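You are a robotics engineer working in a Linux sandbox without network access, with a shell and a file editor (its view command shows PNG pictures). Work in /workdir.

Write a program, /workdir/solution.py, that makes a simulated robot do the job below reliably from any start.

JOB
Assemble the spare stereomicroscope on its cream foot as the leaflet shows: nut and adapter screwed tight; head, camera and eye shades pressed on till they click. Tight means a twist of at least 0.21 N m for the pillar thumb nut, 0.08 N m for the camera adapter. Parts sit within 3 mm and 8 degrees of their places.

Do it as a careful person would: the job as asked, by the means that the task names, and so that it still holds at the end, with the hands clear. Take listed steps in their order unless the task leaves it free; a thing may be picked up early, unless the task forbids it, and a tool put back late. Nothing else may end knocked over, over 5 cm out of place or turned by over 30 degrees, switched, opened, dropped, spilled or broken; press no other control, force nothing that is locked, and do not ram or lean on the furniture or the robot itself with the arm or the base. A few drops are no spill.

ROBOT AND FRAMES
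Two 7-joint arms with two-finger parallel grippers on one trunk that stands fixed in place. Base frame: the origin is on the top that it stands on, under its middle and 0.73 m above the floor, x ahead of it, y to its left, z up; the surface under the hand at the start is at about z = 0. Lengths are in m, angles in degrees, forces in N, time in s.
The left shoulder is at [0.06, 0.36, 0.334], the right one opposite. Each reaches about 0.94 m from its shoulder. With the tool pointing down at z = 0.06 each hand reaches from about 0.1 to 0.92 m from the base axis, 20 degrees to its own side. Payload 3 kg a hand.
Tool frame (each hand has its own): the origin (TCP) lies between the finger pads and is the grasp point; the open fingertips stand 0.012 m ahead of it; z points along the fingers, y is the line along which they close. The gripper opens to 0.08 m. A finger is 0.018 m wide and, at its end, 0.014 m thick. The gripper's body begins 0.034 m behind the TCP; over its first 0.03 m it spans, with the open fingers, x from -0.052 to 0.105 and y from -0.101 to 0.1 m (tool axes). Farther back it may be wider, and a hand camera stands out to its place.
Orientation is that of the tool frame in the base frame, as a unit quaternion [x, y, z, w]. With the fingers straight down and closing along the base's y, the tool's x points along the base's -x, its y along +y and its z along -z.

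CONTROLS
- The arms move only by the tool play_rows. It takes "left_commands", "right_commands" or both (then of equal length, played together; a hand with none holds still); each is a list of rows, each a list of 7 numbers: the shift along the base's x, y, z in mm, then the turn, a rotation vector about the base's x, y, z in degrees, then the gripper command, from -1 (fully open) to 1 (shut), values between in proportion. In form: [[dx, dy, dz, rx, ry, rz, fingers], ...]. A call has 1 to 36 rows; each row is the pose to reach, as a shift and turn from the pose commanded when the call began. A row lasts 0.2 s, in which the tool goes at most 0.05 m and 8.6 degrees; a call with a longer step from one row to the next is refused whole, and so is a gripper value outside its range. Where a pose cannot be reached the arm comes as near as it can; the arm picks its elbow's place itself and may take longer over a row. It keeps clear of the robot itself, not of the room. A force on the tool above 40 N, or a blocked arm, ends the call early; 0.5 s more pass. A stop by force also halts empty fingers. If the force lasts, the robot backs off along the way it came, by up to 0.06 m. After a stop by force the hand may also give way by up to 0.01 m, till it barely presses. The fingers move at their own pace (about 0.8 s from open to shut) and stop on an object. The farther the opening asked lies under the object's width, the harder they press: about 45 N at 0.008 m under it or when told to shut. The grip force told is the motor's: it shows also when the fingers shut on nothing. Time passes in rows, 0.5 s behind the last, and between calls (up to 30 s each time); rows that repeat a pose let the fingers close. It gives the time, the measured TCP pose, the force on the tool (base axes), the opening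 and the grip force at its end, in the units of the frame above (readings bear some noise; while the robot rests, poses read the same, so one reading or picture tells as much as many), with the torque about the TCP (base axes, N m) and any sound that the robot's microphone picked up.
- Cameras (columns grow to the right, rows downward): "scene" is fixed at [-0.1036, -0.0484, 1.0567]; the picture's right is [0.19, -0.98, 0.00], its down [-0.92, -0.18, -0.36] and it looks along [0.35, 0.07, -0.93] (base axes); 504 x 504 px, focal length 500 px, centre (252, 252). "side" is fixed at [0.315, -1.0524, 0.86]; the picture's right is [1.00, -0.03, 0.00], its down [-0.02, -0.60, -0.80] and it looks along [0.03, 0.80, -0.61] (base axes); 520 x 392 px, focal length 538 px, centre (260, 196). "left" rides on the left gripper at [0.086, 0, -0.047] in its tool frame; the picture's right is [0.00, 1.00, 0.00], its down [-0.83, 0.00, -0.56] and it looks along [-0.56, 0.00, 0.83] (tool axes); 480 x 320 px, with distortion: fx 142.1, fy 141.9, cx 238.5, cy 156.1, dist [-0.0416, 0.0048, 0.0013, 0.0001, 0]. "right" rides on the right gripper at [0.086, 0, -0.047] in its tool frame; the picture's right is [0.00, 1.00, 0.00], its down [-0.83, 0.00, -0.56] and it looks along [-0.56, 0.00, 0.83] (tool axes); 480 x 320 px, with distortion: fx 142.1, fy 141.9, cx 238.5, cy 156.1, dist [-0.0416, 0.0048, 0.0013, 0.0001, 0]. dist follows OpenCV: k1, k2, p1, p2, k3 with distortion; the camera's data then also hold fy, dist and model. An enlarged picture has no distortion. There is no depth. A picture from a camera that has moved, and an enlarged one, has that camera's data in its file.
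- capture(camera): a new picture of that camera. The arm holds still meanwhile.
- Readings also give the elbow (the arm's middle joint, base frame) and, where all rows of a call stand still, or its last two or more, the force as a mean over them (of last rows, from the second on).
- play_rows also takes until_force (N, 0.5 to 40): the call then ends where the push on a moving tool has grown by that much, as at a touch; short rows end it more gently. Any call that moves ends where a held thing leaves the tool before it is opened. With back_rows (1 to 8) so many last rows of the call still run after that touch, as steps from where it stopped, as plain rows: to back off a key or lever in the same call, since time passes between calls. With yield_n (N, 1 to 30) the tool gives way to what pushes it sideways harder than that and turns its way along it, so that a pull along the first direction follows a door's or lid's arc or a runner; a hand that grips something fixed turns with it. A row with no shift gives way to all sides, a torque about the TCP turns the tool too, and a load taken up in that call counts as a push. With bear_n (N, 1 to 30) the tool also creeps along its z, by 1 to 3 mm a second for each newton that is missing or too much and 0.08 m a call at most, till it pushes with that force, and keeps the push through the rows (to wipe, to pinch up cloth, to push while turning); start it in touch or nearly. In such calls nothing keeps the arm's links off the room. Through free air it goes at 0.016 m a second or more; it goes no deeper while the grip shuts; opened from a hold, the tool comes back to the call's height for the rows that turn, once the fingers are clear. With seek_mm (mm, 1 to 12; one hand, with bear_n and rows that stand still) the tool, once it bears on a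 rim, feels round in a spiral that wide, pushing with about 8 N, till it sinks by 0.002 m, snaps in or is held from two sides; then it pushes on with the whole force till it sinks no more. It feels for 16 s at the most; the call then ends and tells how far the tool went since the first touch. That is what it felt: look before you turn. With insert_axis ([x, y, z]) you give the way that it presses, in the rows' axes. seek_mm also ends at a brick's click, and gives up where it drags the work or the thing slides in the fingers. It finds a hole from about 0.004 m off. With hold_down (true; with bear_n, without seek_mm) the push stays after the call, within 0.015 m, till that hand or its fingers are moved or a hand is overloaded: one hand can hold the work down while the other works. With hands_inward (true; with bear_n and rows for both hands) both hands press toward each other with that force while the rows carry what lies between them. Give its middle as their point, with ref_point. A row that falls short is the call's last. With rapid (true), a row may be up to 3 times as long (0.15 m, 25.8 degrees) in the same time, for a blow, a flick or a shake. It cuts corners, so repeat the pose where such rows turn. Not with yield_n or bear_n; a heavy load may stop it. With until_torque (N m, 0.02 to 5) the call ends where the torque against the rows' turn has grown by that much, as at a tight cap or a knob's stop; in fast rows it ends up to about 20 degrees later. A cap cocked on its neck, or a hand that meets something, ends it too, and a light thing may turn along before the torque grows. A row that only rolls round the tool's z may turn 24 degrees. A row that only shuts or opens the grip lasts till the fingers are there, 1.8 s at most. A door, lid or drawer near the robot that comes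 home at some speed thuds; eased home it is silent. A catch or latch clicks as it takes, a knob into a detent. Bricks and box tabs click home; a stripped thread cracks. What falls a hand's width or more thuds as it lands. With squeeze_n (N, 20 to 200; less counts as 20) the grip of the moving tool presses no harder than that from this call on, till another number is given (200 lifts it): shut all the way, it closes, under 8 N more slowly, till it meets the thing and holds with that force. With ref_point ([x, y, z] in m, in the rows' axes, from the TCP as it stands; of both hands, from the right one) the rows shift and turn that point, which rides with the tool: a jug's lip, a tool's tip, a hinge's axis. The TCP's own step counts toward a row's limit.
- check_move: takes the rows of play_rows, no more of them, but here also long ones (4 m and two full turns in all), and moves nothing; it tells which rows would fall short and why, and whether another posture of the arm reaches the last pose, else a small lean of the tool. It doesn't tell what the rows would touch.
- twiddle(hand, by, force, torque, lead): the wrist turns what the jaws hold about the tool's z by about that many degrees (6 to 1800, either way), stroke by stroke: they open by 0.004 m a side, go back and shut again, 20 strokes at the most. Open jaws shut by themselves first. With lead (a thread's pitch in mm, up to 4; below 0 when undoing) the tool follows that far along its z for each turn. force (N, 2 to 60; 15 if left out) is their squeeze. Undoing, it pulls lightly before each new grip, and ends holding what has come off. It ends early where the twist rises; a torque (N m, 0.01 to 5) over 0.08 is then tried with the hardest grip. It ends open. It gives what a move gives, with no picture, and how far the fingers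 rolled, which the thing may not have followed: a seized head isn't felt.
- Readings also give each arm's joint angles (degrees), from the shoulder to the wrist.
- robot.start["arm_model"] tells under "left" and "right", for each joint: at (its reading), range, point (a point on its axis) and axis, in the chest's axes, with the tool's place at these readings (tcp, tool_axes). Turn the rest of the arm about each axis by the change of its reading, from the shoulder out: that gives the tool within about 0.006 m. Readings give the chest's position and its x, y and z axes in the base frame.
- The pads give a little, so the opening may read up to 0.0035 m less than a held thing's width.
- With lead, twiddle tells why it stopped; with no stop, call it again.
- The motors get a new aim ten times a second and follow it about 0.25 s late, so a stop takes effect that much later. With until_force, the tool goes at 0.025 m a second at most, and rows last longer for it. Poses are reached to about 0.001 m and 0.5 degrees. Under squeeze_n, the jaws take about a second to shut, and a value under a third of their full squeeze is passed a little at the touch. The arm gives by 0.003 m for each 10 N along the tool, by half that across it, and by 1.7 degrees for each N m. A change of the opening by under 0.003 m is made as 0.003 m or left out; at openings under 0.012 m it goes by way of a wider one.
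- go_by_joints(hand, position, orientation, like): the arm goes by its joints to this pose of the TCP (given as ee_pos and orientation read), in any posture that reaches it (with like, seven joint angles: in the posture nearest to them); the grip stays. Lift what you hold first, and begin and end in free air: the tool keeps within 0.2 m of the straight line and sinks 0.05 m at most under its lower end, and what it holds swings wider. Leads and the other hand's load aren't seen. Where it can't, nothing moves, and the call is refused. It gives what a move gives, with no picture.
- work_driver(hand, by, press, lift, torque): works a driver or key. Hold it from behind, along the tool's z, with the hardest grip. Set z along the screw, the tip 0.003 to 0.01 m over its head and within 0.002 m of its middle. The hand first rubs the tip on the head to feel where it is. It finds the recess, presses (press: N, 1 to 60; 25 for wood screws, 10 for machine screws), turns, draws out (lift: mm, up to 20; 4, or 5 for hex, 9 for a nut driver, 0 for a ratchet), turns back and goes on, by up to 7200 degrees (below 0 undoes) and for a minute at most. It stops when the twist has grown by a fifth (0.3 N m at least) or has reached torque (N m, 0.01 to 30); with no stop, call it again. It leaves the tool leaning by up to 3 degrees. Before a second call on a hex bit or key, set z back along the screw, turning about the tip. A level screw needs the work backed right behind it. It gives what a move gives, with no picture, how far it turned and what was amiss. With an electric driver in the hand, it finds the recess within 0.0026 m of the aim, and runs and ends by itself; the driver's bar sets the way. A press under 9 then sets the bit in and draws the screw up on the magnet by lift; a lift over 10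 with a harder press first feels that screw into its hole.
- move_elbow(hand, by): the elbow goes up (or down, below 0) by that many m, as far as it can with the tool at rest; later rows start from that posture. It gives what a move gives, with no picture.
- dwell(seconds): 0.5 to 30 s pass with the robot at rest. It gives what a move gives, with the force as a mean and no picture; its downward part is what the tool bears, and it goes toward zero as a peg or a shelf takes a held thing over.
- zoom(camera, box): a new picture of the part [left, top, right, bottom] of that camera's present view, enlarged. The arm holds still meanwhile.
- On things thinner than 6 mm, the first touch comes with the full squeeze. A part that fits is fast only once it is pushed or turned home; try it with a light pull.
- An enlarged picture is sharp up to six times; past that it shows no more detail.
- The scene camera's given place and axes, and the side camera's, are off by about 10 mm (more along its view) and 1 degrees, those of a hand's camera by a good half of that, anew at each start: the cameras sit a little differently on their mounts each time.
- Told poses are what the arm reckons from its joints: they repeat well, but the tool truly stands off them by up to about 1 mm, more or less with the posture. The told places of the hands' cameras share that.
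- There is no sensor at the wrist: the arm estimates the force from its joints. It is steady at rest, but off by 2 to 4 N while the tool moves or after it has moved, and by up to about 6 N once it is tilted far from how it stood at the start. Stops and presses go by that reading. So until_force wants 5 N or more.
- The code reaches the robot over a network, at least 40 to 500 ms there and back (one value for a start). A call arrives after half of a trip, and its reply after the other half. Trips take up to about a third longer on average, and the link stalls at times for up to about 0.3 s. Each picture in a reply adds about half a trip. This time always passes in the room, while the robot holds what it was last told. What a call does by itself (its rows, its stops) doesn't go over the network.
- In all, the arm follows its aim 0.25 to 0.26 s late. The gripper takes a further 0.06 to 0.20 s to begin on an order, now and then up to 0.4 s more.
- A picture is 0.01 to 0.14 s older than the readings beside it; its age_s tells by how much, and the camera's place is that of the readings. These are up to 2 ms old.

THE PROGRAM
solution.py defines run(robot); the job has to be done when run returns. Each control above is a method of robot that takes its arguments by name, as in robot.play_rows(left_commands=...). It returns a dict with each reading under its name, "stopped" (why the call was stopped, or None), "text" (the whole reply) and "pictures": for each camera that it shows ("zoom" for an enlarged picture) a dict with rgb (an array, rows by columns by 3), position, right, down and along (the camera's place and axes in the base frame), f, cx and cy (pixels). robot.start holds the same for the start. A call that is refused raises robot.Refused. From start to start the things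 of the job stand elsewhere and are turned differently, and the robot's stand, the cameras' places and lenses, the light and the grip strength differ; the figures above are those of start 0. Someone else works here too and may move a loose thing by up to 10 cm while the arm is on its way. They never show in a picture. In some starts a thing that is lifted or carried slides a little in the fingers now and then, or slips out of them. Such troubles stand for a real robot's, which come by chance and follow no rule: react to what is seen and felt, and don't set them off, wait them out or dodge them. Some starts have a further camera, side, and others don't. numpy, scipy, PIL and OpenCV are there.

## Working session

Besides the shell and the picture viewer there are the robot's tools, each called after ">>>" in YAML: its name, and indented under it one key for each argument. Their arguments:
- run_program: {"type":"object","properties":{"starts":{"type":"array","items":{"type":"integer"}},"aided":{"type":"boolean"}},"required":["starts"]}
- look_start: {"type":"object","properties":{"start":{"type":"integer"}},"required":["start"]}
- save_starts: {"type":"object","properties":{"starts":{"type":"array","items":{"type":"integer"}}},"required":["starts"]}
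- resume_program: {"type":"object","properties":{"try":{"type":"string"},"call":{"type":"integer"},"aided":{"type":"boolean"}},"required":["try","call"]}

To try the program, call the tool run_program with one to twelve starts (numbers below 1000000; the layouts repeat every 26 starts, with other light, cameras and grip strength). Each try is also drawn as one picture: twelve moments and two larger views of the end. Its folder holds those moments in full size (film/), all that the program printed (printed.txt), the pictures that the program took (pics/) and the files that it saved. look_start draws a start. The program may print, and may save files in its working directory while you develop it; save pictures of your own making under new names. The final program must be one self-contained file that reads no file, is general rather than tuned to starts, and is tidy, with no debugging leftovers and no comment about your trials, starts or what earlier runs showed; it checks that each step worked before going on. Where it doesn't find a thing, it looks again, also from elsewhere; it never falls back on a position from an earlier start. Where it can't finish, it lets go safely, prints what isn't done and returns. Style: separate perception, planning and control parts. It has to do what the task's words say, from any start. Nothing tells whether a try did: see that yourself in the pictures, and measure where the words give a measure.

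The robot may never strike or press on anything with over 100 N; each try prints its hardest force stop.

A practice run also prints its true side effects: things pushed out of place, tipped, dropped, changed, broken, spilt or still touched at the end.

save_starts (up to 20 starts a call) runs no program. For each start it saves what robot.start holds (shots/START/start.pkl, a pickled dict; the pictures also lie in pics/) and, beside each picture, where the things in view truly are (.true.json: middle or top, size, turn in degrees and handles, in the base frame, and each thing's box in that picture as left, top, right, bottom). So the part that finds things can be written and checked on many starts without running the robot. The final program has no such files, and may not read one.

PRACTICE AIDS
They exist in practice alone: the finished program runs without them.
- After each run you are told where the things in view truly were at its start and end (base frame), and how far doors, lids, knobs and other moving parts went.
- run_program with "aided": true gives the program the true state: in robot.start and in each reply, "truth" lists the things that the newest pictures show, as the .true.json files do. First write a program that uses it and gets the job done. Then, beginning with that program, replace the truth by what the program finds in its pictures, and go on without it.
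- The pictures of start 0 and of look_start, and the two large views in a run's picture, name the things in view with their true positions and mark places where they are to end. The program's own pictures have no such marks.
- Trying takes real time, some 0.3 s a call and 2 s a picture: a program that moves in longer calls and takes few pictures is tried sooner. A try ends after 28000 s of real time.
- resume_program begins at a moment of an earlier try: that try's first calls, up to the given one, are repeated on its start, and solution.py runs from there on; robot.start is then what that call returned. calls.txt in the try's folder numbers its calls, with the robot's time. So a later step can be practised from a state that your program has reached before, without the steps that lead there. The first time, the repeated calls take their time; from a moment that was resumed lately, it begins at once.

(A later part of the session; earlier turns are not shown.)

```bash
cd /workdir && cat src/b_xkit.py
```

```text
# Each paint against the bench's wood, in logarithms: red to green, blue to green, how far these may stray,
# and the least and the greatest brightness.
PAINTS = dict(cream=(-0.21, 0.23, 0.15, -0.3, 3), black=(-0.2, 0.25, 0.32, -3, 0.05),
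              metal=(-0.23, 0.29, 0.25, -3, 3), glass=(-0.38, 0.43, 0.3, -3, 3), blue=(-0.55, 0.8, 0.3, -3, 3),
              green=(-0.88, 0, 0.4, -3, 3), red=(0.6, 0.22, 0.45, -3, 3), yellow=(-0.05, -0.2, 0.45, -3, 3))
GROUNDS = dict(wood=(0, 0, 0.1, -0.8, 3), mat=(-0.68, 0.54, 0.1, -0.9, 3), line=(-0.52, 0.46, 0.1, -0.45, 3))


@dataclass(eq=False)
class Grip:
    tool: np.ndarray        # the tool's pose in the part's frame
    width: float
    cost: float


def grips(width, heights, pitches=(0,), yaws=(0,), at=(0, 0), back=0.0, cost=0.0):
    """Grips across a part. A pitch above 0 leans the hand away from its camera; `back` draws it out a little."""
    return [Grip(mm(*at, height) @ turn(z=yaw) @ turn(y=pitch) @ mm(z=back) @ FINGERS_DOWN, width * MM,
                 cost + abs(pitch) / 20 + 0.3 * rank)
            for rank, height in enumerate(heights) for pitch in pitches for yaw in yaws]


@dataclass(eq=False)
class Kind:
    """A sort of part. Its frame stands under the hole or shank by which it is fitted, with z as in the assembly."""
    name: str
    solids: list
    grips: list = ()
    period: float = 0.0     # the least turn about z that makes no difference; 0 for a round part
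    usual_rest: int = 0

    def turns(self, step=15):
        """The turns about z, at least `step` apart, that make no difference."""
        return [turn(z=angle) for angle in np.arange(0, 360, self.period or step)]

    @cached_property
    def hull(self):
        return np.concatenate([solid.corners() for solid in self.solids])

    @cached_property
    def centre(self):
        return (self.hull.min(axis=0) + self.hull.max(axis=0)) / 2

    @cached_property
    def radius(self):
        return np.linalg.norm(self.hull - self.centre, axis=1).max()

    @cached_property
    def grain(self):
        return np.clip(self.radius / 18, 1.6 * MM, 5 * MM)

    @cached_property
    def skin(self):
        """Points spread over the faces, and the number of each one's paint."""
        patches = [solid.skin(self.grain) for solid in self.solids]
        paints = [list(PAINTS).index(solid.paint) for solid in self.solids]
        return np.concatenate(patches), np.repeat(paints, [len(patch) for patch in patches])

    @cached_property
    def rests(self):
        """The ways in which the part can stay on a table, with its centre over the origin; upright comes first."""
        faces = ConvexHull(self.hull - self.centre).equations
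        footings = -faces[:, :3] * faces[:, 3:]
        stable = (footings @ faces[:, :3].T + faces[:, 3]).max(axis=1) < 0.02 * MM
        downs = [-UP]
        for down in faces[stable][np.argsort(-faces[stable, 3]), :3]:
            down = down if self.period else np.array([-np.hypot(*down[:2]), 0, down[2]])
            if all(angle_between(down, other) > 25 for other in downs):
                downs.append(down)
        tilts = [turn(*unit(np.cross(down, -UP) + (0, 1e-9, 0)) * angle_between(down, -UP)) for down in downs]
        return [shift(*-transform(t, self.centre)[:2], -transform(t, self.hull)[:, 2].min()) @ t for t in tilts]


LEANS = (0, 15, -15, 30, 45)
TUBES = [mm(side * 30, -19.4, 42) @ turn(x=30) for side in (1, -1)]
AXLES = [mm(z=26) @ turn(y=side * 90) for side in (1, -1)]

STAND = Kind("robot's stand", [
    rod("black", 50, 0, 100), rod("black", 1, 80, 125, core=(104, 25), at=mm(-15)),
    rod("black", 30, 0, 900, at=mm(z=100) @ turn(y=-10)),
    *(rod("cream", 75, 0, 140, core=(40, 0), at=mm(20, side * 360)) for side in (1, -1)),
    *(rod("cream", 1, 0, 30, core=(89, 99), at=mm(-10, side * 360)) for side in (1, -1)),
    *(rod("cream", 60, 140, 330, at=mm(60, side * 360)) for side in (1, -1))])
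EASEL = Kind("leaflet", [
    rod("cream", 1, -4, 0, core=(149, 210), at=mm(z=4) @ turn(y=-61) @ mm(150)),
    rod("metal", 1, 0, 3, core=(94, 210), at=mm(95))], period=360)
FOOT = Kind("microscope foot", [
    rod("cream", 15.5, 0, 15.6, bevel=1, core=(56.8, 71.8)),
    rod("cream", 8, 15.6, 18.5, core=(57.6, 45.7), at=mm(y=-26.8)),
    tube("cream", 28.8, 28.9, 18.4, 18.5, at=mm(y=-27)),
    rod("cream", 4, 15.6, 65, core=(14.9, 11.9), at=mm(y=57)),
    rod("metal", 1, 65, 136.4, core=(10.8, 7.8), at=mm(y=57)),
    rod("metal", 4.7, 136.4, 150.5, at=mm(y=57)),
    *(rod("metal", 2.1, 18.5, 30.2, at=mm(side * 50, -19)) for side in (1, -1))], period=360)
DISC = Kind("stage disc", [rod("cream", 28, 0, 8.8)], grips(55.5, (17.2, 18.5), LEANS))
CLIP = Kind("stage clip", [rod("metal", 8.5, 0, 17.7, bevel=0.8), rod("metal", 0.1, 6.1, 7.1, core=(13.9, 3.4), at=mm(22))],
            grips(17, (16.5, 18), LEANS, (0, 180)) + grips(17, (21,), LEANS[:3], range(15, 360, 30), cost=1), period=360)
COLLAR = Kind("stop collar", [Solid("black", (0.1, 0), (5.5, 0), (5.5, 23.8), (1.2, 23.8), (0.1, 22.6), core=(12.8, 9.8))],
              grips(30.6, (26,), LEANS) + grips(36.6, (26,), LEANS, (90,)), period=180)
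FOCUS_ARM = Kind("focus arm", [
    Solid("cream", (0.1, 0), (8, 0), (8, 47.6), (0.1, 47.6), core=(12.2, 9.2)),
    rod("cream", 2, 16.5, 32.9, core=(12.8, 18.7), at=mm(y=-36.2)),
    tube("cream", 26.6, 29.8, 18.9, 33.7, at=mm(y=-84)),
    rod("cream", 1, 0, 16.5, core=(8, 4), at=mm(y=-49)),
    rod("metal", 3, -38, 38, at=AXLES[0]), rod("metal", 9.2, -21.9, 21.9, at=AXLES[0])],
    grips(29.6, (33,), LEANS, (90, -90), at=(0, -36)) + grips(34.4, (48,), LEANS, (0, 180), cost=1)
    + grips(59.6, (31,), LEANS, (90, -90), at=(0, -84), cost=3), period=360)
NUT = Kind("pillar thumb nut", [rod("black", 15.1, 0, 19, bevel=1.5)], grips(31, (16.5,)))
WHEEL = Kind("focus wheel", [rod("blue", 18.6, 0, 19.8, bevel=1.5), rod("metal", 9, 19.8, 20)],
             grips(37, (18,), (45, 30, 15, 0, -15), cost=0))
LIGHT = Kind("light ring", [
    Solid("black", (19.3, 0), (25.5, 0), (25.5, 21.5), (29.3, 21.5), (29.3, 35), (20.7, 35), (19.3, 33.4)),
    tube("yellow", 28.8, 29.4, 24.9, 31.2)], grips(58.5, (37,), LEANS))
OBJECTIVE = Kind("zoom objective", [
    rod("black", 18.7, 0, 43), tube("red", 18.2, 18.8, 3.4, 7.4), rod("cream", 26, 43, 52.7),
    rod("metal", 21.3, 52.7, 87, bevel=1.5), rod("glass", 14.9, 87, 87.1)], grips(43, (77,), LEANS))
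ZOOM_RING = Kind("zoom ring", [tube("black", 22.7, 27.8, 0, 19.8)], grips(55.5, (18,), LEANS))
HEAD = Kind("binocular head", [
    rod("cream", 9.8, 13.8, 38.7, core=(35, 18)), tube("cream", 22, 26, 0, 13.8),
    rod("metal", 8.8, 38.7, 51.6, bevel=1, at=mm(y=12.1)), rod("glass", 6.8, 51.6, 51.7, at=mm(y=12.1)),
    *(tube("black", 11.3, 13.8, 3, 23.8, at=pose) for pose in TUBES)],
    grips(55.6, (40,), (0,), (0, 180)), period=360)
ADAPTER = Kind("camera adapter", [rod("metal", 14.2, 0, 31.7), rod("black", 10.8, 31.7, 41, bevel=1)],
               grips(28.5, (21,), (-45, -60, -75, -90, 75, 90), back=4), usual_rest=1)
CAMERA = Kind("camera", [rod("black", 19.9, 0, 9.5), rod("red", 21.9, 9.5, 33.7, bevel=2), rod("glass", 13, 33.7, 33.9)],
              grips(43.8, (26,), LEANS))
EYEPIECE = Kind("eyepiece", [
    rod("metal", 10, 0, 19.3), rod("black", 14.3, 19.3, 41.2), tube("cream", 13.8, 14.4, 20.7, 22.8),
    rod("black", 12, 41.2, 49, bevel=1.2), rod("glass", 9, 49, 49.1)], grips(28, (37,), LEANS))
SHADE = Kind("eye shade", [Solid("green", (12.3, 0), (15.6, 0), (15.6, 8.2), (18, 17.2), (15.4, 17.2), (12.3, 8.2))],
             grips(36, (16,), LEANS))


@dataclass(eq=False)
class Step:
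    """How one part is fitted. Heights are in mm above its seat."""
    kind: Kind
    parent: Kind            # the part that takes it
    seat: np.ndarray        # its pose in the parent's frame
    entry: float            # the height at which it first meets its parent
    action: str = "set"     # set, slide, press or screw
    stop: float = 0.0       # the height down to which a light push has to bring it
    effort: float = 0.0     # the hardest push in N, or the twist in N m
    pitch: float = 0.0      # of a thread, in mm
    which: int = 0          # of two parents of one kind


LEAFLET = [
    Step(DISC, FOOT, mm(0, -27, 16), 4, stop=2),
    *(Step(CLIP, FOOT, mm(side * 50, -19, 19.5) @ turn(z=90 + side * 90), 12, stop=2) for side in (1, -1)),
    Step(COLLAR, FOOT, mm(0, 57, 66), 86, "slide", 28),
    Step(FOCUS_ARM, FOOT, mm(0, 57, 90), 62, stop=4),
    Step(NUT, FOCUS_ARM, mm(z=48), 14, "screw", 7.8, effort=0.36, pitch=1.25),
    *(Step(WHEEL, FOCUS_ARM, axle @ mm(z=23), 15) for axle in AXLES),
    Step(LIGHT, FOCUS_ARM, mm(0, -84, 12.3), 22, stop=4),
    Step(OBJECTIVE, LIGHT, mm(z=-8), 43, stop=4),
    Step(ZOOM_RING, OBJECTIVE, mm(z=54), 34, stop=4),
    Step(HEAD, OBJECTIVE, mm(z=74), 14, "press", 5, effort=32),
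    Step(ADAPTER, HEAD, mm(0, 12.1, 38.7), 13, "screw", 4.3, effort=0.22, pitch=1.0),
    Step(CAMERA, ADAPTER, mm(z=31.7), 10, "press", 5.5, effort=30),
    *(Step(EYEPIECE, HEAD, pose @ mm(z=4.5), 20, stop=1) for pose in TUBES),
    *(Step(SHADE, EYEPIECE, mm(z=41.2), 8, "press", 2, effort=22, which=which) for which in (0, 1))]

SCREWING_GRIPS = {NUT: grips(31, (16.5,))[0], ADAPTER: grips(28.5, (27,))[0]}
STEADYING_GRIPS = [grip for side in (1, -1) for pitch in (-90, -80, -70, -60)
                   for grip in grips(58, (25,), (pitch,), (90 + side * 90,), (side * 38, 0), cost=pitch / 10 + 4.5)]
```

```bash
cd /workdir && cat src/d_kinematics.py src/e_planning.py
```

```text
# ======================================================================================
# Planning: the arms' kinematics
# ======================================================================================

UPPER_ARM, FOREARM, ELBOW_OFFSET, WRIST_OFFSET, WRIST_TO_TCP = 0.316, 0.384, 0.0825, 0.088, 0.207
LINKS = ((0, 0, 0), (0, 0, -90), (0, UPPER_ARM, 90), (ELBOW_OFFSET, 0, 90),
         (-ELBOW_OFFSET, FOREARM, -90), (0, 0, 90), (WRIST_OFFSET, 0, 90))
LINK_POSES = np.array([turn(x=twist) @ shift(reach, 0, rise) for reach, rise, twist in LINKS])


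def spins(radians):
    """Poses that turn about z, one for each of the angles."""
    poses = np.zeros(np.shape(radians) + (4, 4))
    poses[..., 0, 0] = poses[..., 1, 1] = np.cos(radians)
    poses[..., 1, 0] = np.sin(radians)
    poses[..., 0, 1] = -poses[..., 1, 0]
    poses[..., 2, 2] = poses[..., 3, 3] = 1
    return poses


class Kinematics:
    """Forward and inverse kinematics of one arm. A posture holds the seven joint readings."""

    def __init__(self, hand, start):
        model = start["arm_model"][hand]
        self.side = side = 1 if hand == "right" else -1
        self.signs = np.array([side, 1, side, -1, side, -1, side])
        self.zeros = np.array([0, 0, 0, 0, 0, 180, 0])
        self.low, self.high = np.array(model["range"]).T
        self.shoulder = shift(*np.add(start["chest position"], model["point"][0]))
        self.mount = shift(z=WRIST_TO_TCP) @ turn(z=180)

    def frames(self, postures):
        """The poses of the seven links and of the tool, for any array of postures."""
        joints = spins(np.radians(self.signs * postures + self.zeros))
        frames = [self.shoulder]
        for index, link in enumerate(LINK_POSES):
            frames.append(frames[-1] @ link @ joints[..., index, :, :])
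        return np.stack(frames[1:] + [frames[-1] @ self.mount], axis=-3)

    def tool(self, postures):
        return self.frames(postures)[..., -1, :, :]

    def slack(self, postures):
        """How many degrees the joint nearest to its end has left."""
        return np.minimum(postures - self.low, self.high - postures).min(axis=-1)

    def postures(self, tool, step=4.0):
        """Postures that reach a tool pose, sampled along the last joint's range."""
        last = np.radians(self.signs[6] * np.arange(self.low[6], self.high[6], step))
        wrist = tool @ inverse(self.mount) @ spins(-last) @ inverse(LINK_POSES[6])
        span = wrist[:, :3, 3] - self.shoulder[:3, 3]
        a, upper, fore = ELBOW_OFFSET, UPPER_ARM, FOREARM
        along, across = 2 * (upper * fore - a * a), -2 * a * (upper + fore)
        cosine = ((span ** 2).sum(1) - 2 * a * a - upper ** 2 - fore ** 2) / np.hypot(along, across)
        elbow = np.arctan2(across, along) - np.arccos(np.clip(cosine, -1, 1))
        side = a * np.cos(elbow) + upper * np.sin(elbow) - a
        ahead = upper * np.cos(elbow) - a * np.sin(elbow) + fore
        x, y, z = np.einsum("nij,ni->jn", wrist[:, :3, :3], span)
        valid = (np.abs(cosine) < 1) & (np.abs(z) < np.abs(side))
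        first_roll = np.arcsin(np.clip(z / side, -1, 1))
        found = []
        for roll in (first_roll, np.pi - first_roll):
            bend = np.arctan2(ahead, side * np.cos(roll)) - np.arctan2(y, x)
            lower = LINK_POSES[3] @ spins(elbow) @ LINK_POSES[4] @ spins(roll) @ LINK_POSES[5] @ spins(bend)
            r = wrist[:, :3, :3] @ lower[:, :3, :3].transpose(0, 2, 1)
            for flip in (1, -1):
                found.append(np.stack([
                    np.arctan2(flip * r[:, 1, 2], flip * r[:, 0, 2]),
                    flip * np.arccos(np.clip(r[:, 2, 2], -1, 1)),
                    np.arctan2(flip * r[:, 2, 1], -flip * r[:, 2, 0]),
                    elbow, roll, bend, last], axis=1)[valid])
        middle = (self.low + self.high) / 2
        postures = middle + wrap((np.degrees(np.concatenate(found)) - self.zeros) * self.signs - middle)
        return postures[self.slack(postures) > 0]

    def track(self, postures, tool):
        """Where the least joint motion takes each posture when the tool goes to a nearby pose."""
        for attempt in range(4):
            frames = self.frames(postures)
            now, axes, points = frames[:, -1], frames[:, :7, :3, 2], frames[:, :7, :3, 3]
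            miss = np.hstack([tool[:3, 3] - now[:, :3, 3],
                              np.cross(now[:, :3, :3], tool[None, :3, :3], axis=1).sum(2) / 2])
            if attempt == 3:
                return postures, np.abs(miss).max(axis=1) < 0.002
            jacobian = np.concatenate([np.cross(axes, now[:, None, :3, 3] - points), axes], axis=2)
            square = jacobian.transpose(0, 2, 1) @ jacobian + 1e-4 * np.eye(6)
            step = (jacobian @ np.linalg.solve(square, miss[..., None]))[..., 0]
            postures = postures + self.signs * np.degrees(step)

# ======================================================================================
# Planning: clearances, postures and routes
# ======================================================================================

@dataclass
class Block:
    """An obstacle: a rectangle of half sides `core`, grown by `radius`, +-`half` high in its pose."""
    pose: np.ndarray
    core: tuple
    radius: float
    half: float


def post(x, y, radius, bottom, top):
    return Block(shift(x, y, (bottom + top) / 2), (0, 0), radius, (top - bottom) / 2)


def box(low, high, frame=np.eye(4)):
    half = np.subtract(high, low) / 2
    return Block(frame @ shift(*np.add(low, half)), half[:2], 0.0, half[2])


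class Obstacles:
    FAR = 0.06

    def __init__(self, blocks):
        self.inverses = np.array([inverse(b.pose) for b in blocks])
        self.centres = np.array([b.pose[:3, 3] for b in blocks])
        self.sizes = np.array([[*b.core, b.radius, b.half] for b in blocks])
        self.bounds = np.hypot(np.hypot(*self.sizes.T[:2]) + self.sizes[:, 2], self.sizes[:, 3])

    def clearance(self, centres, radii):
        """The least gap, up to FAR, between the blocks and each set of balls (last axes: ball, xyz)."""
        points = centres.reshape(-1, 3)
        radii = np.broadcast_to(radii, centres.shape[:-1]).ravel()
        squares = (points ** 2).sum(1)[:, None] - 2 * points @ self.centres.T + (self.centres ** 2).sum(1)
        ball, block = np.nonzero(squares < (self.bounds + radii.max() + self.FAR) ** 2)
        local = np.abs(np.einsum("nij,nj->ni", self.inverses[block, :3, :3], points[ball])
                       + self.inverses[block, :3, 3])
        sizes = self.sizes[block]
        outside = local[:, :2] - sizes[:, :2]
        across = np.hypot(*np.maximum(outside, 0).T) + np.minimum(outside.max(1), 0) - sizes[:, 2]
        along = local[:, 2] - sizes[:, 3]
        gaps = (np.hypot(np.maximum(across, 0), np.maximum(along, 0))
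                + np.minimum(np.maximum(across, along), 0) - radii[ball])
        least = np.full(len(points), self.FAR)
        np.minimum.at(least, ball, gaps)
        return least.reshape(centres.shape[:-1]).min(axis=-1)


# Balls that cover the right arm's links (the left arm is its mirror image): link, centre in its frame, radius.
LINK_BALLS = np.array([
    (0, 0, 0, -0.14, 0.06), (0, 0, 0, -0.07, 0.065), (0, 0, 0.075, 0, 0.062), (0, 0, -0.075, 0, 0.062),
    (1, 0, -0.07, 0, 0.068), (1, 0, -0.13, 0, 0.06), (1, 0, -0.19, 0, 0.058),
    (2, 0, 0, -0.07, 0.06), (2, 0.04, 0, -0.03, 0.065), (3, 0, 0, 0.058, 0.062), (3, 0, 0, -0.058, 0.062),
    (3, -0.05, 0.035, 0, 0.064), (3, -0.0825, 0.08, 0, 0.06), (3, -0.0825, 0.14, 0, 0.06),
    (4, 0, 0.015, -0.19, 0.06), (4, 0, 0.06, -0.14, 0.045), (4, 0, 0.08, -0.08, 0.045), (4, 0, 0.075, 0, 0.06),
    (5, 0, 0, 0, 0.06), (5, 0.045, 0, 0, 0.058), (5, 0.088, 0.045, 0, 0.052), (5, 0.088, -0.02, 0, 0.052),
    (6, 0, 0, 0.075, 0.055)])
LINK_OF_BALL, LINK_RADII = LINK_BALLS[:, 0].astype(int), LINK_BALLS[:, 4]

# Balls that cover the gripper's body and its camera: centre in the tool frame, radius.
HAND_BALLS = np.array(
    [(x, y, -0.052, 0.018) for x in (-0.008, 0.008) for y in np.linspace(-0.086, 0.086, 13)]
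    + [(0, y, -0.09, 0.036) for y in np.linspace(-0.07, 0.07, 5)]
    + [(-0.038, y, z, 0.018) for y in (-0.015, 0.015) for z in (-0.055, -0.08)]
    + [(0.089, 0, -0.057, 0.023), (0.058, 0, -0.08, 0.016), (0, 0, -0.125, 0.046)])


def hand_balls(opening):
    """The balls of the gripper with its fingers at this opening."""
    finger = np.array([(x, y, z, 0.004) for x in (-0.0055, 0.0055) for y in (0.004, 0.0105) for z in (0.008, -0.003)]
                      + [(x, 0.001, 0.011, 0.001) for x in (-0.008, 0.008)]
                      + [(0, 0.016, -0.014, 0.009), (0, 0.023, -0.026, 0.01)])
    finger[:, 1] += opening / 2
    return np.vstack([HAND_BALLS, finger, finger * (1, -1, 1, 1)])


def link_centres(frames, side):
    local = LINK_BALLS[:, 1:4].copy()
    local[LINK_OF_BALL == 4, 1] *= side
    links = np.take(frames, LINK_OF_BALL, axis=-3)
    return np.einsum("...bij,bj->...bi", links[..., :3, :3], local) + links[..., :3, 3]


def arm_solids(kinematics, posture):
    """Solids round an arm's links."""
    centres = link_centres(kinematics.frames(posture), kinematics.side)
    return [rod("robot", radius / MM, -radius / MM, radius / MM, at=shift(*centre))
            for centre, radius in zip(centres, LINK_RADII)]


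def carried(tools, balls):
    """The centres of balls that ride with the tool, for any array of tool poses."""
    return balls[:, :3] @ np.swapaxes(tools[..., :3, :3], -1, -2) + tools[..., None, :3, 3]


def fine_path(poses, step=0.025, swing=10.0):
    path = [poses[0]]
    for start, end in zip(poses, poses[1:]):
        count = int(max(gap(start, end) / step, np.linalg.norm(rotation_between(start, end)) / swing)) + 1
        path += [blend(start, end, (index + 1) / count) for index in range(count)]
    return path


def thinned(poses, step=0.035, swing=7.0):
    """Keeps of a dense path, without its first pose, as few poses as the length of a row allows."""
    kept = [poses[0]]
    for pose, following in zip(poses[1:], poses[2:]):
        if gap(kept[-1], following) > step or np.linalg.norm(rotation_between(kept[-1], following)) > swing:
            kept.append(pose)
    return kept[1:] + [poses[-1]]


def shortfall(value, comfortable):
    """0 where a margin is comfortable, rising to 1 where none is left."""
    return np.clip(1 - value / comfortable, 0, 1) ** 2


PARKED = np.array([0.0, -45.0, 0.0, 120.0, 0.0, 105.0, 0.0])
RAISED = np.array([0.0, -15.0, 0.0, 120.0, 0.0, 75.0, 0.0])


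def raised(posture, share):
    """A posture that keeps the arm's and the hand's headings but is partly lifted into free air."""
    high = RAISED.copy()
    high[0], high[6] = posture[0] + posture[2], posture[6]
    return posture + share * (high - posture)


class Planner:
    """Plans for one arm among obstacles that stand still. It foresees the postures that rows lead to."""

    def __init__(self, kinematics, blocks):
        self.kinematics = kinematics
        self.obstacles = Obstacles(blocks)

    def arm_clearance(self, postures):
        """The least gap of the links to the room, and of the wrist and hand to the arm itself."""
        frames = self.kinematics.frames(postures)
        centres = link_centres(frames, self.kinematics.side)
        moving, outer, inner = LINK_OF_BALL > 1, LINK_OF_BALL > 4, LINK_OF_BALL < 2
        room = self.obstacles.clearance(centres[:, moving], LINK_RADII[moving])
        table = (centres[:, moving, 2] - LINK_RADII[moving]).min(axis=1)
        far = np.concatenate([centres[:, outer], carried(frames[:, -1], HAND_BALLS)], axis=1)
        apart = np.linalg.norm(far[:, :, None] - centres[:, None, inner], axis=-1)
        itself = apart - np.append(LINK_RADII[outer], HAND_BALLS[:, 3])[:, None] - LINK_RADII[inner]
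        return np.minimum(np.minimum(room, table), itself.min(axis=(1, 2)))

    def hand_clearance(self, tools, balls):
        """The least gap of the gripper to the obstacles; below 0 too where it would meet the table."""
        centres = carried(np.asarray(tools), balls)
        table = (centres[..., 2] - balls[:, 3]).min(axis=-1)
        return np.where(table < 0, table, self.obstacles.clearance(centres, balls[:, 3]))

    def foresee(self, posture, path):
        """The postures along a path of tool poses, as far as the joints can follow it."""
        postures = []
        for pose in path:
            moved, reached = self.kinematics.track(posture[None], pose)
            if not reached[0] or np.abs(moved[0] - posture).max() > 25 or self.kinematics.slack(moved[0]) < 1:
                break
            posture = moved[0]
            postures.append(posture)
        return np.array(postures)

    def strain(self, postures):
        """How awkward a run of postures is: near a joint's end, an obstacle or full stretch. Infinite if unsafe."""
        slack, room = self.kinematics.slack(postures).min(), self.arm_clearance(postures).min()
        if slack < 2.5 or room < 0.005:
            return np.inf
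        return 4 * shortfall(slack, 16) + 5 * shortfall(room, 0.05) + 3 * shortfall(postures[:, 3].min() - 25, 40)

    def natural_postures(self, tool):
        """The postures with the elbow at its highest that reach a pose, one for each winding of the wrist."""
        postures = self.kinematics.postures(tool, 2.0)
        postures = postures[(np.abs(postures[:, 4]) < 100) & (np.abs(postures[:, 2]) < 70)]
        heights = self.kinematics.frames(postures)[:, 3, 2, 3] - 5e-5 * np.abs(postures[:, 2])
        chosen = []
        for posture in postures[np.argsort(-heights)]:
            if all(abs(posture[6] - other[6]) > 200 for other in chosen):
                chosen.append(posture)
        return [posture for posture in chosen if abs(posture[4]) < 85 and abs(posture[2]) < 50]


def leg(start, end):
    """The postures on the straight way from one posture to another, without the first."""
    return np.linspace(start, end, int(np.abs(end - start).max() / 2.5) + 2)[1:]


class Router:
    """Finds a way through free air from one posture to the pose of another. Gaps may be small only near its ends."""
    MARGIN, DRIFT = 0.025, 20.0

    def __init__(self, planner, start, goal, balls):
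        self.planner, self.kinematics, self.balls = planner, planner.kinematics, balls
        self.ends = np.array([start, goal])
        tools = self.kinematics.tool(self.ends)
        self.marks = carried(tools, balls[::8])
        self.hand_gaps, self.arm_gaps = self.hand_gap(tools) - 0.002, planner.arm_clearance(self.ends) - 0.01
        self.random = np.random.default_rng(0)

    def hand_gap(self, tools):
        table = (carried(tools, self.balls)[..., 2] - self.balls[:, 3]).min(axis=-1)
        return np.minimum(self.planner.hand_clearance(tools, self.balls), table)

    def free(self, postures):
        tools = self.kinematics.tool(postures)
        away = np.abs(carried(tools, self.balls[::8])[:, None] - self.marks).max(axis=(2, 3))
        hand, arm = (np.minimum((gaps + 0.1 * away).min(axis=1), self.MARGIN) for gaps in (self.hand_gaps, self.arm_gaps))
        return (self.hand_gap(tools) > hand) & (self.planner.arm_clearance(postures) > arm)

    def sample(self):
        posture = raised(self.ends[0] + self.random.random() * (self.ends[1] - self.ends[0]), self.random.random())
        posture += self.random.normal(0, 1, 7) * (20, 18, 3, 18, 15, 22, 40)
        return np.clip(posture, self.kinematics.low + 8, self.kinematics.high - 8)

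    def grow(self, tree, target):
        """Lengthens the nearest branch of a tree toward a posture. Tells whether it got there."""
        branch = min(tree, key=lambda branch: (np.abs(branch[-1] - target) * (3, 3, 3, 3, 1, 2, 1)).sum())
        postures = leg(branch[-1], target)
        count = np.append(self.free(postures), False).argmin()
        tree += [branch + [postures[index]] for index in range((count - 1) % 8, count, 8)]
        return count == len(postures)

    def explore(self):
        """Corner postures of a free way, found by growing a tree from each end; None if the trees do not meet."""
        trees = [[[posture]] for posture in self.ends]
        for attempt in range(250):
            one, other = trees[attempt % 2], trees[1 - attempt % 2]
            self.grow(one, self.sample())
            if self.grow(other, one[-1][-1]):
                return trees[0][-1] + trees[1][-1][::-1]
        return None

    def shortened(self, corners):
        kept = [0]
        while kept[-1] < len(corners) - 1:
            kept.append(next((index for index in range(len(corners) - 1, kept[-1] + 1, -1)
                              if self.free(leg(corners[kept[-1]], corners[index])).all()), kept[-1] + 1))
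        return [corners[index] for index in kept]

    def candidates(self):
        start, goal = self.ends
        for first, last in ((0, 0), (0.3, 0.3), (0, 0.5), (0.5, 0), (0.6, 0.6), (1, 1)):
            yield [start, raised(start, first), raised(goal, last), goal]
        for _ in range(6):
            corners = self.explore()
            if corners is None:
                return
            yield self.shortened(corners)

    def stages(self, postures):
        """Cuts a way where rows would let the elbow drift off it. Each stage is its tool poses and its last posture."""
        stages = []
        while len(postures) > 1 and len(stages) < 8:
            tools = self.kinematics.tool(postures)
            foreseen = self.planner.foresee(postures[0], tools[1:])
            if not len(foreseen):
                return None
            close = np.abs(foreseen - postures[1:len(foreseen) + 1]).max(axis=1) < self.DRIFT
            count = max(np.append(close & self.free(foreseen), False).argmin(), 1)
            stages.append((thinned(tools[:count + 1]), postures[count]))
            postures = postures[count:]
        return stages if len(postures) == 1 else None

    def way(self):
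        """The stages of a free way, or None."""
        for corners in self.candidates():
            postures = np.vstack([corners[0], *map(leg, corners, corners[1:])])
            stages = self.free(postures).all() and self.stages(postures)
            if stages:
                return stages
        return None
```

```bash
cd /workdir && cat src/g_bench.py
```

```text
# ======================================================================================
# Planning: what is on the bench, and how a part gets from one place to another
# ======================================================================================

@dataclass(eq=False)
class Part:
    kind: Kind
    pose: np.ndarray

    @property
    def centre(self):
        return transform(self.pose, self.kind.centre)

    @property
    def solids(self):
        return placed(self.kind.solids, self.pose)

    def overlaps(self, other):
        """Whether the two parts' ground plans cut each other by more than a little."""
        plans = [cv2.convexHull(np.float32(transform(p.pose, p.kind.hull)[:, :2] / MM)) for p in (self, other)]
        return cv2.intersectConvexConvex(*plans)[0] > 0.15 * min(map(cv2.contourArea, plans))

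    @property
    def blocks(self):
        return [Block(s.at @ shift(z=(s.top + s.bottom) / 2), s.core, s.radius, (s.top - s.bottom) / 2)
                for s in self.solids if s.top - s.bottom > 0.5 * MM]


def joined(parts, frame=np.eye(4)):
    """Several parts taken as one."""
    solids = placed([solid for part in parts for solid in part.solids], inverse(frame))
    return Part(Kind("assembly", solids, period=360), frame)


@dataclass
class Bench:
    room: list = field(default_factory=list)        # walls, and what has not been looked at
    fixtures: list = field(default_factory=lambda: [Part(STAND, np.eye(4))])
    fitted: list = field(default_factory=list)      # the foot, and the parts on it in the leaflet's order
    loose: list = field(default_factory=list)
    perched: Part = None                            # a part that sits on its parent but is not home yet
    head_turn: float = 0.0                          # how far the head is turned from its place

    @property
    def foot(self):
        return self.fitted[0]

    def parts(self, without=None):
        return [part for part in self.fixtures + self.fitted + self.loose + [self.perched] if part not in (without, None)]

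    def blocks(self, without=None):
        return self.room + [block for part in self.parts(without) for block in part.blocks]

    def find(self, kind, which=0):
        return [part for part in self.fitted if part.kind is kind][which]

    def parent(self, step):
        return self.find(step.parent, step.which)

    def seat(self, step):
        return self.parent(step).pose @ step.seat

    def level(self, kind):
        """How many loose fits lie between the foot and a part on it."""
        return 0 if kind is FOOT else 1 + self.level(next(step.parent for step in LEAFLET if step.kind is kind))

    def forget(self, part):
        self.loose = [other for other in self.loose if other is not part]
        self.perched = None if part is self.perched else self.perched

    def move_from(self, part, change):
        """Moves a fitted part, and all that were put on after it."""
        for later in filter(None, self.fitted[self.fitted.index(part):] + [self.perched]):
            later.pose = change @ later.pose

    def reseat(self):
        """Puts the fitted parts where they belong on the foot."""
        for part, step in zip(self.fitted[1:], LEAFLET):
            part.pose = self.seat(step) @ turn(z=self.head_turn if step.kind is HEAD else 0)


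@dataclass
class Dock:
    """A place where a part is taken or left: its pose, the turns that make no difference, and the straight way out."""
    pose: np.ndarray
    turns: list
    way: np.ndarray
    length: float
    gape: float             # how much wider than the part the fingers are there
    depth: float = 0.0      # how near to the pose the hand goes


def table_dock(part):
    return Dock(part.pose, part.kind.turns(), UP, 0.1, 14 * MM)


def seat_dock(step, seat):
    return Dock(seat, step.kind.turns(), seat[:3, 2], step.entry * MM + 0.06, 10 * MM,
                step.stop * MM if step.action == "slide" else 0.0)


@dataclass
class Approach:
    """How one arm comes to a dock with a certain grip."""
    cost: float
    dock: Dock
    turn: np.ndarray        # the one chosen of the dock's turns
    posture: np.ndarray     # at the far end of the way
    inner: np.ndarray       # and at the dock


@dataclass
class Transfer:
    cost: float
    hand: str
    grip: Grip
    pick: Approach
    place: Approach


def along(pose, way, length):
    return shift(*way * length) @ pose


def best_approach(planner, grip, dock):
    """The least awkward way to bring a grip to a dock, or None."""
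    balls = hand_balls(min(grip.width + dock.gape, FULLY_OPEN))
    body, fingers = balls[:len(HAND_BALLS)], balls[len(HAND_BALLS):]
    options = []
    for choice in dock.turns:
        tool = dock.pose @ choice @ grip.tool
        if tool[2, 2] > 0.3 or planner.hand_clearance(along(tool, dock.way, dock.depth), balls) < 0.2 * MM:
            continue
        path = [along(tool, dock.way, length) for length in np.linspace(dock.length, dock.depth, 7)]
        body_room = planner.hand_clearance(path, body).min()
        finger_room = planner.hand_clearance(path[:-1] + [along(path[-1], dock.way, 5 * MM)], fingers).min()
        if body_room > 3 * MM and finger_room > 1.5 * MM:
            options.append((4 * shortfall(body_room, 0.025) + 3 * shortfall(finger_room, 0.008), choice, path))
    best = None
    for crowding, choice, path in sorted(options, key=lambda option: option[0]):
        if best and crowding > best.cost - 0.1:
            break
        for posture in planner.natural_postures(path[0]):
            postures = planner.foresee(posture, path)
            cost = crowding + planner.strain(postures) + (posture[6] / 200) ** 2 if len(postures) == len(path) else np.inf
            if cost < (best.cost if best else np.inf):
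                best = Approach(float(cost), dock, choice, posture, postures[-1])
    return best


def best_turning(planner, step, part):
    """The best approach to screw a part down, if the hand has room to turn all round; else None."""
    grip, dock = SCREWING_GRIPS[step.kind], seat_dock(step, part.pose)
    sweep = [part.pose @ choice @ mm(z=-step.stop) @ grip.tool for choice in dock.turns]
    return best_approach(planner, grip, dock) if planner.hand_clearance(sweep, HAND_BALLS).min() > 3 * MM else None


def steadying_options(planners, head):
    """The ways to take the head from its side: cost, hand, grip and approach."""
    for (hand, planner), grip in itertools.product(planners.items(), STEADYING_GRIPS):
        approach = best_approach(planner, grip, Dock(head.pose, [np.eye(4)], -(head.pose @ grip.tool)[:3, 2], 0.05, 0.02))
        if approach:
            yield approach.cost + grip.cost, hand, grip, approach


def best_transfer(planners, choices, source, target, penalty):
    """The hand and the grip that suit both docks best, or None. `penalty` rates a hand and a grip by past trouble."""
    best = None
    for cost, hand, grip in sorted(((grip.cost + penalty(hand, grip), hand, grip) for grip in choices for hand in planners),
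                                   key=lambda option: option[0]):
        if best and cost > best.cost - 1:
            break
        pick = best_approach(planners[hand], grip, source)
        place = pick and best_approach(planners[hand], grip, target)
        if place and (best is None or cost + pick.cost + place.cost < best.cost):
            best = Transfer(cost + pick.cost + place.cost, hand, grip, pick, place)
    return best


def free_spots(bench, without):
    """Places on the table that both hands reach, the roomiest first and well apart."""
    spots = np.array([(x, y, 0.04) for x in np.arange(0.2, 0.56, 0.02) for y in np.arange(-0.4, 0.41, 0.02)])
    room = Obstacles(bench.blocks(without)).clearance(spots[:, None], 0.06) - 0.1 * np.abs(spots[:, 1]) ** 2
    chosen = []
    for spot in spots[np.argsort(-room)][:np.count_nonzero(room > 0)]:
        if all(np.linalg.norm(spot[:2] - other) > 0.12 for other in chosen):
            chosen.append(spot[:2])
    return chosen[:6]


def spot_dock(spot, rest):
    return Dock(shift(*spot) @ rest, [inverse(rest) @ turn(z=angle) @ rest for angle in range(0, 360, 15)], UP, 0.1, 14 * MM)
```

```bash
cd /workdir && cat src/f_control.py src/i_mover.py src/h_eyes.py
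```

```text
# ======================================================================================
# Control: one arm with its gripper
# ======================================================================================

FULLY_OPEN = 0.08


class Link:
    """Passes calls to the robot, keeps its newest readings and counts the clicks that it hears."""

    def __init__(self, robot):
        self.robot, self.reading, self.clicks = robot, robot.start, 0

    def call(self, name, **arguments):
        try:
            reply = getattr(self.robot, name)(**arguments)
        except self.robot.Refused as refusal:
            raise Trouble(f"{name} was refused: {refusal}") from refusal
        if "left_ee_pos" in reply:
            self.reading = reply
        self.clicks += any(sound in str(reply.get("heard")) for sound in ("snap", "click"))
        return reply


class Arm:
    """Moves one arm by rows and keeps track of the pose that it was last told."""

    def __init__(self, link, hand):
        self.link, self.hand = link, hand
        self.kinematics = Kinematics(hand, link.robot.start)
        self.aim = self.pose
        self.asked_opening = FULLY_OPEN

    def read(self, name):
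        return np.array(self.link.reading[f"{self.hand}_{name}"], float)

    @property
    def pose(self):
        pose = shift(*self.read("ee_pos"))
        pose[:3, :3] = Rotation.from_quat(self.read("orientation")).as_matrix()
        return pose

    @property
    def posture(self):
        return self.read("joint angles")

    @property
    def opening(self):
        return float(self.read("width"))

    @property
    def force(self):
        return self.read("wrist_force")

    def play(self, path, **options):
        """Plays up to 36 poses as rows. Returns the reply, with "halt": why it ended early, or None."""
        fingers = 1 - 2 * self.asked_opening / FULLY_OPEN
        rows = [[*(pose - self.aim)[:3, 3] / MM, *rotation_between(self.aim, pose), fingers] for pose in path]
        reply = self.link.call("play_rows", **{f"{self.hand}_commands": np.round(rows, 4).tolist()}, **options)
        reply["halt"] = reply["stopped"] or next((key for key in reply if "out of reach" in key), None)
        if "bear_n" in options or "yield_n" in options or (reply["halt"] and "until_force" not in options):
            self.aim = self.pose
        elif reply["halt"]:
            self.aim = min(fine_path([self.aim, *path], 0.2 * MM), key=lambda pose: gap(pose, self.pose))
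        else:
            self.aim = path[-1]
        return reply

    def follow(self, path, **options):
        """Goes along a path of any length; raises Trouble if it is held up."""
        path = fine_path([self.aim, *path], 0.048, 8.4)[1:]
        for chunk in np.array_split(np.array(path), (len(path) + 35) // 36):
            halt = self.play(list(chunk), **options)["halt"]
            if halt:
                raise Trouble(f"the {self.hand} arm was held up: {halt}")

    def move(self, pose, step=0.03, **options):
        self.follow(fine_path([self.aim, pose], step, 7.0)[1:], **options)

    def steered(self, pose):
        """The aim that takes the tool to a pose if it goes on lagging behind its aim as it does now."""
        aim = turn(*rotation_between(self.pose, self.aim)) @ pose
        aim[:3, 3] = pose[:3, 3] + (self.aim - self.pose)[:3, 3]
        return aim

    def take_posture(self, posture):
        """Swings the elbow round to a posture that holds the tool where it is."""
        if np.abs(posture - self.posture).max() > 4:
            reply = self.link.call("go_by_joints", hand=self.hand, position=self.aim[:3, 3].tolist(), like=posture.tolist(),
                                   orientation=Rotation.from_matrix(self.aim[:3, :3]).as_quat().tolist())
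            if reply["stopped"]:
                self.aim = self.pose
                raise Trouble(f"the {self.hand} arm was held up: {reply['stopped']}")

    def feel(self, pose, force, step=0.003):
        """Goes slowly toward a pose till the push has grown by `force`. Returns the reply."""
        aim = self.steered(pose)
        return self.play(fine_path([self.aim, aim], max(step, gap(self.aim, aim) / 35))[1:], until_force=force)

    def touch(self, pose, force, step=0.003):
        """Feels toward a pose till it is reached or a second stop at the same place shows something in the way."""
        for attempt in range(5):
            before = self.pose
            if not self.feel(pose, force, step)["halt"] or (attempt and gap(before, self.pose) < 1.5 * MM):
                return

    def seek(self, way, force=8):
        """Bears along a direction and feels round for the hole."""
        self.play([self.aim] * 2, bear_n=force, seek_mm=3, insert_axis=way.tolist())

    def twiddle(self, degrees, torque, pitch):
        """Screws down what lies between the jaws. Tells whether the torque was reached."""
        reply = self.link.call("twiddle", hand=self.hand, by=degrees, force=25, torque=torque, lead=pitch)
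        self.aim, self.asked_opening = self.pose, self.opening
        return "torque asked for" in (reply["stopped"] or "")

    def open(self, opening=FULLY_OPEN):
        self.asked_opening = min(opening, FULLY_OPEN)
        self.play([self.aim])

    def close(self):
        self.asked_opening = 0.0
        self.play([self.aim] * 3, squeeze_n=60)

    def grasps(self, width):
        return -4.5 * MM < self.opening - width < 2 * MM

# ======================================================================================
# Control: taking the arms through the room
# ======================================================================================

@dataclass
class Load:
    part: Part
    grip: Grip
    in_tool: np.ndarray     # the part's pose in the tool frame
    place: Approach         # where it is to go


def other_hand(hand):
    return HANDS[1 - HANDS.index(hand)]


class Mover:
    """Routes one arm at a time through free air. The other one is parked first, unless it is steadying the work."""

    def __init__(self, link, bench):
        self.link, self.bench = link, bench
        self.arms = {hand: Arm(link, hand) for hand in HANDS}
        self.loads = dict.fromkeys(HANDS)
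        self.exits = dict.fromkeys(HANDS)       # for a hand in a dock, the pose from which it went in
        self.steadying = None

    def planner(self, hand, without=None, other_posture=None):
        """A planner for one arm. Unless told otherwise, the other one is taken to be parked if it need not stay."""
        other = self.arms[other_hand(hand)]
        if other_posture is None:
            other_posture = other.posture if other.hand == self.steadying else PARKED
        frames, gripper = other.kinematics.frames(other_posture), hand_balls(other.opening)
        centres = np.vstack([link_centres(frames, other.kinematics.side), carried(frames[-1], gripper)])
        posts = [post(x, y, r, z - r, z + r) for (x, y, z), r in zip(centres, np.append(LINK_RADII, gripper[:, 3]))]
        return Planner(self.arms[hand].kinematics, self.bench.blocks(without) + posts)

    def planners(self, without=None):
        return {hand: self.planner(hand, without) for hand in HANDS if hand != self.steadying}

    def balls(self, hand):
        arm, load = self.arms[hand], self.loads[hand]
        balls = hand_balls(max(arm.opening, arm.asked_opening))
        if load is None:
            return balls
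        hull = transform(load.in_tool, load.part.kind.hull[::len(load.part.kind.hull) // 40 + 1])
        return np.vstack([balls, np.column_stack([hull, np.full(len(hull), 3 * MM)])])

    def route(self, hand, posture):
        """Takes an arm to a posture. Tells whether there was a free way."""
        arm = self.arms[hand]
        planner = self.planner(hand, other_posture=self.arms[other_hand(hand)].posture)
        stages = Router(planner, arm.posture, posture, self.balls(hand)).way()
        for path, end in stages or ():
            arm.follow(path)
            arm.take_posture(end)
        return bool(stages)

    def park(self, hand):
        arm = self.arms[hand]
        if gap(arm.pose, arm.kinematics.tool(PARKED)) > 0.03 and not self.route(hand, PARKED):
            raise Trouble(f"the {hand} arm has no free way to its parking place")

    def make_room(self, hand):
        if other_hand(hand) != self.steadying:
            self.park(other_hand(hand))

    def arrive(self, hand, approach):
        """Takes a hand to the far end of a dock."""
        self.make_room(hand)
        if not self.route(hand, approach.posture):
            raise Trouble(f"the {hand} arm has no free way")
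        self.exits[hand] = self.arms[hand].aim

    def withdraw(self, hand):
        """Takes a hand straight out of its dock, slowly at first and without turning it."""
        arm, exit = self.arms[hand], self.exits[hand]
        if exit is not None:
            end = arm.aim.copy()
            end[:3, 3] = exit[:3, 3]
            near = blend(arm.aim, end, min(0.03 / max(gap(arm.aim, end), 1e-6), 1))
            arm.follow(fine_path([arm.aim, near], 0.008)[1:] + fine_path([near, end])[1:])
            self.exits[hand] = None

    def visit(self, hand, poses):
        """Goes to the least awkward of some tool poses in free air. Tells whether one could be reached."""
        self.make_room(hand)
        planner, now, options = self.planner(hand), self.arms[hand].posture, []
        for pose in poses:
            if planner.hand_clearance(pose, self.balls(hand)) > 0.025:
                options += [(planner.strain(posture[None]) + np.abs(posture - now).max() / 200, posture)
                            for posture in planner.natural_postures(pose)]
        return any(cost < 5 and self.route(hand, posture) for cost, posture in sorted(options, key=lambda o: o[0])[:3])

# ======================================================================================
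# Perception: the hand cameras
# ======================================================================================

PALM = rod("robot", 1, -100, -34, core=(29, 100))
PAD = rod("robot", 1, -11, 12.5, core=(9, 6.3))
KNUCKLE = rod("robot", 1, -36, -9, core=(10, 13))


def hand_solids(opening):
    return [PALM] + [solid.moved(shift(y=side * (opening / 2 + offset)))
                     for side in (1, -1) for solid, offset in ((PAD, 7 * MM), (KNUCKLE, 20 * MM))]


@dataclass
class Sheet:
    """A stitched picture of the table, the camera's pose as it was told, and what of the robot was in the way."""
    picture: dict
    told: np.ndarray
    cover: list


@dataclass
class Sighting:
    """The camera's pose as it was told, the foot's pose in the camera's frame, and how much that counts."""
    told: np.ndarray
    seen: np.ndarray
    weight: np.ndarray


class HandCamera:
    """Takes enlarged pictures, and corrects the pose that is told with them by what calibration found."""
    POSE_SPREAD = np.array([0.3 * MM] * 3 + [np.radians(0.08)] * 3)
    MOUNT_SPREAD = np.array([6 * MM, 6 * MM, 10 * MM] + [np.radians(0.8)] * 3)

    def __init__(self, arm):
        self.arm = arm
        self.lens = arm.link.robot.start["pictures"][arm.hand]
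        self.told_mounts = [inverse(arm.pose) @ camera_pose(self.lens)]
        self.size = np.array(self.lens["rgb"].shape[1::-1])
        self.correction, self.wood = np.eye(4), None

    @property
    def mount(self):
        """The camera's pose in the tool frame."""
        first = self.told_mounts[0]
        return nudged(first, np.mean([twist_between(first, m) for m in self.told_mounts], axis=0)) @ self.correction

    def pixels_of(self, points):
        """Where points fall in the camera's present, distorted picture, and how far ahead of it they lie."""
        local = transform(inverse(self.arm.pose @ self.mount), points)
        flat = local[..., :2] / np.maximum(local[..., 2:], 1e-3)
        square = np.minimum((flat ** 2).sum(axis=-1, keepdims=True), 4.0)
        bend = 1 + self.lens["dist"][0] * square + self.lens["dist"][1] * square ** 2
        return (self.lens["cx"], self.lens["cy"]) + self.lens["f"] * bend * flat, local[..., 2]

    def box_at(self, middle, share):
        """The box round a pixel that takes this share of the picture's width."""
        half = np.clip(share, 1 / 6, 1) * self.size / 2
        middle = np.clip(middle, half, self.size - half)
        return [int(round(edge)) for edge in (*middle - half, *middle + half)]

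    def box_round(self, point, radius):
        middle, depth = self.pixels_of(point)
        distance = np.linalg.norm(point - (self.arm.pose @ self.mount)[:3, 3])
        return self.box_at(middle, 2 * radius * self.lens["f"] * distance / max(depth, 0.01) ** 2 / self.size[1])

    def zoom(self, box):
        picture = self.arm.link.call("zoom", camera=self.arm.hand, box=box)["pictures"]["zoom"]
        self.told_mounts.append(inverse(self.arm.pose) @ camera_pose(picture))
        return picture

    def scan(self, low, high, cover):
        """A sheet of a rectangle of the table, as far as the camera sees it past the fingers."""
        spots = np.array([(x, y, 0) for x in np.arange(low[0], high[0], 0.02) for y in np.arange(low[1], high[1], 0.02)])
        pixels, depths = self.pixels_of(spots)
        pixels = pixels[(depths > 0) & ((pixels > 0) & (pixels < self.size * (1, 0.64))).all(axis=1)]
        share = 0.27
        stride = 0.92 * share * self.size
        cells, counts = np.unique((pixels - pixels.min(axis=0)) // stride, axis=0, return_counts=True)
        tiles = [self.zoom(self.box_at(pixels.min(axis=0) + (cell + 0.5) * stride, share)) for cell in cells[counts > 12]]
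        picture = stitched(tiles, low, high)
        self.wood = wood_tone(picture)
        return Sheet(picture, camera_pose(tiles[0]), cover + placed(hand_solids(self.arm.opening), self.arm.pose))

    def overview(self, sheet):
        pose = sheet.told @ self.correction @ inverse(sheet.told) @ camera_pose(sheet.picture)
        return View(sheet.picture, pose, sheet.cover, wood_tone(sheet.picture))

    def look(self, point, radius):
        picture = self.zoom(self.box_round(point, radius))
        view = View(picture, camera_pose(picture) @ self.correction, wood=self.wood)
        return view.behind(placed(hand_solids(self.arm.opening), self.tool_in(view)))

    def tool_in(self, view):
        return view.pose @ inverse(self.mount)

    def aimed(self, point, distance, bearing, slant, lean):
        """The tool pose from which the camera sees a point from `slant` off the vertical, with the tool at `lean`."""
        pose = turn(z=bearing) @ turn(y=-lean) @ FINGERS_DOWN
        back = (turn(z=bearing) @ turn(y=-slant))[:3, 2]
        pose[:3, 3] = point + distance * back - (pose @ self.mount)[:3, 3]
        return pose

    def calibrate(self, sightings, foot):
        """Finds the correction under which all the sightings put the foot in one place on the table."""
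        def unpack(x):
            return nudged(np.eye(4), x[:6]), foot.pose @ shift(*x[6:8]) @ turn(z=np.degrees(x[8]))

        def misses(x):
            correction, place = unpack(x)
            return np.concatenate([s.weight @ twist_between(s.told @ correction @ s.seen, place) for s in sightings]
                                  + [x[:6] / self.MOUNT_SPREAD])

        self.correction, foot.pose = unpack(least_squares(misses, np.zeros(9), loss="soft_l1", x_scale=0.01).x)

    def sighting(self, view, fit):
        spread = np.linalg.inv(fit.information + np.eye(6)) + np.diag(self.POSE_SPREAD ** 2)
        return Sighting(view.pose @ inverse(self.correction), inverse(view.pose) @ fit.pose,
                        np.linalg.cholesky(np.linalg.inv(spread)).T)
```

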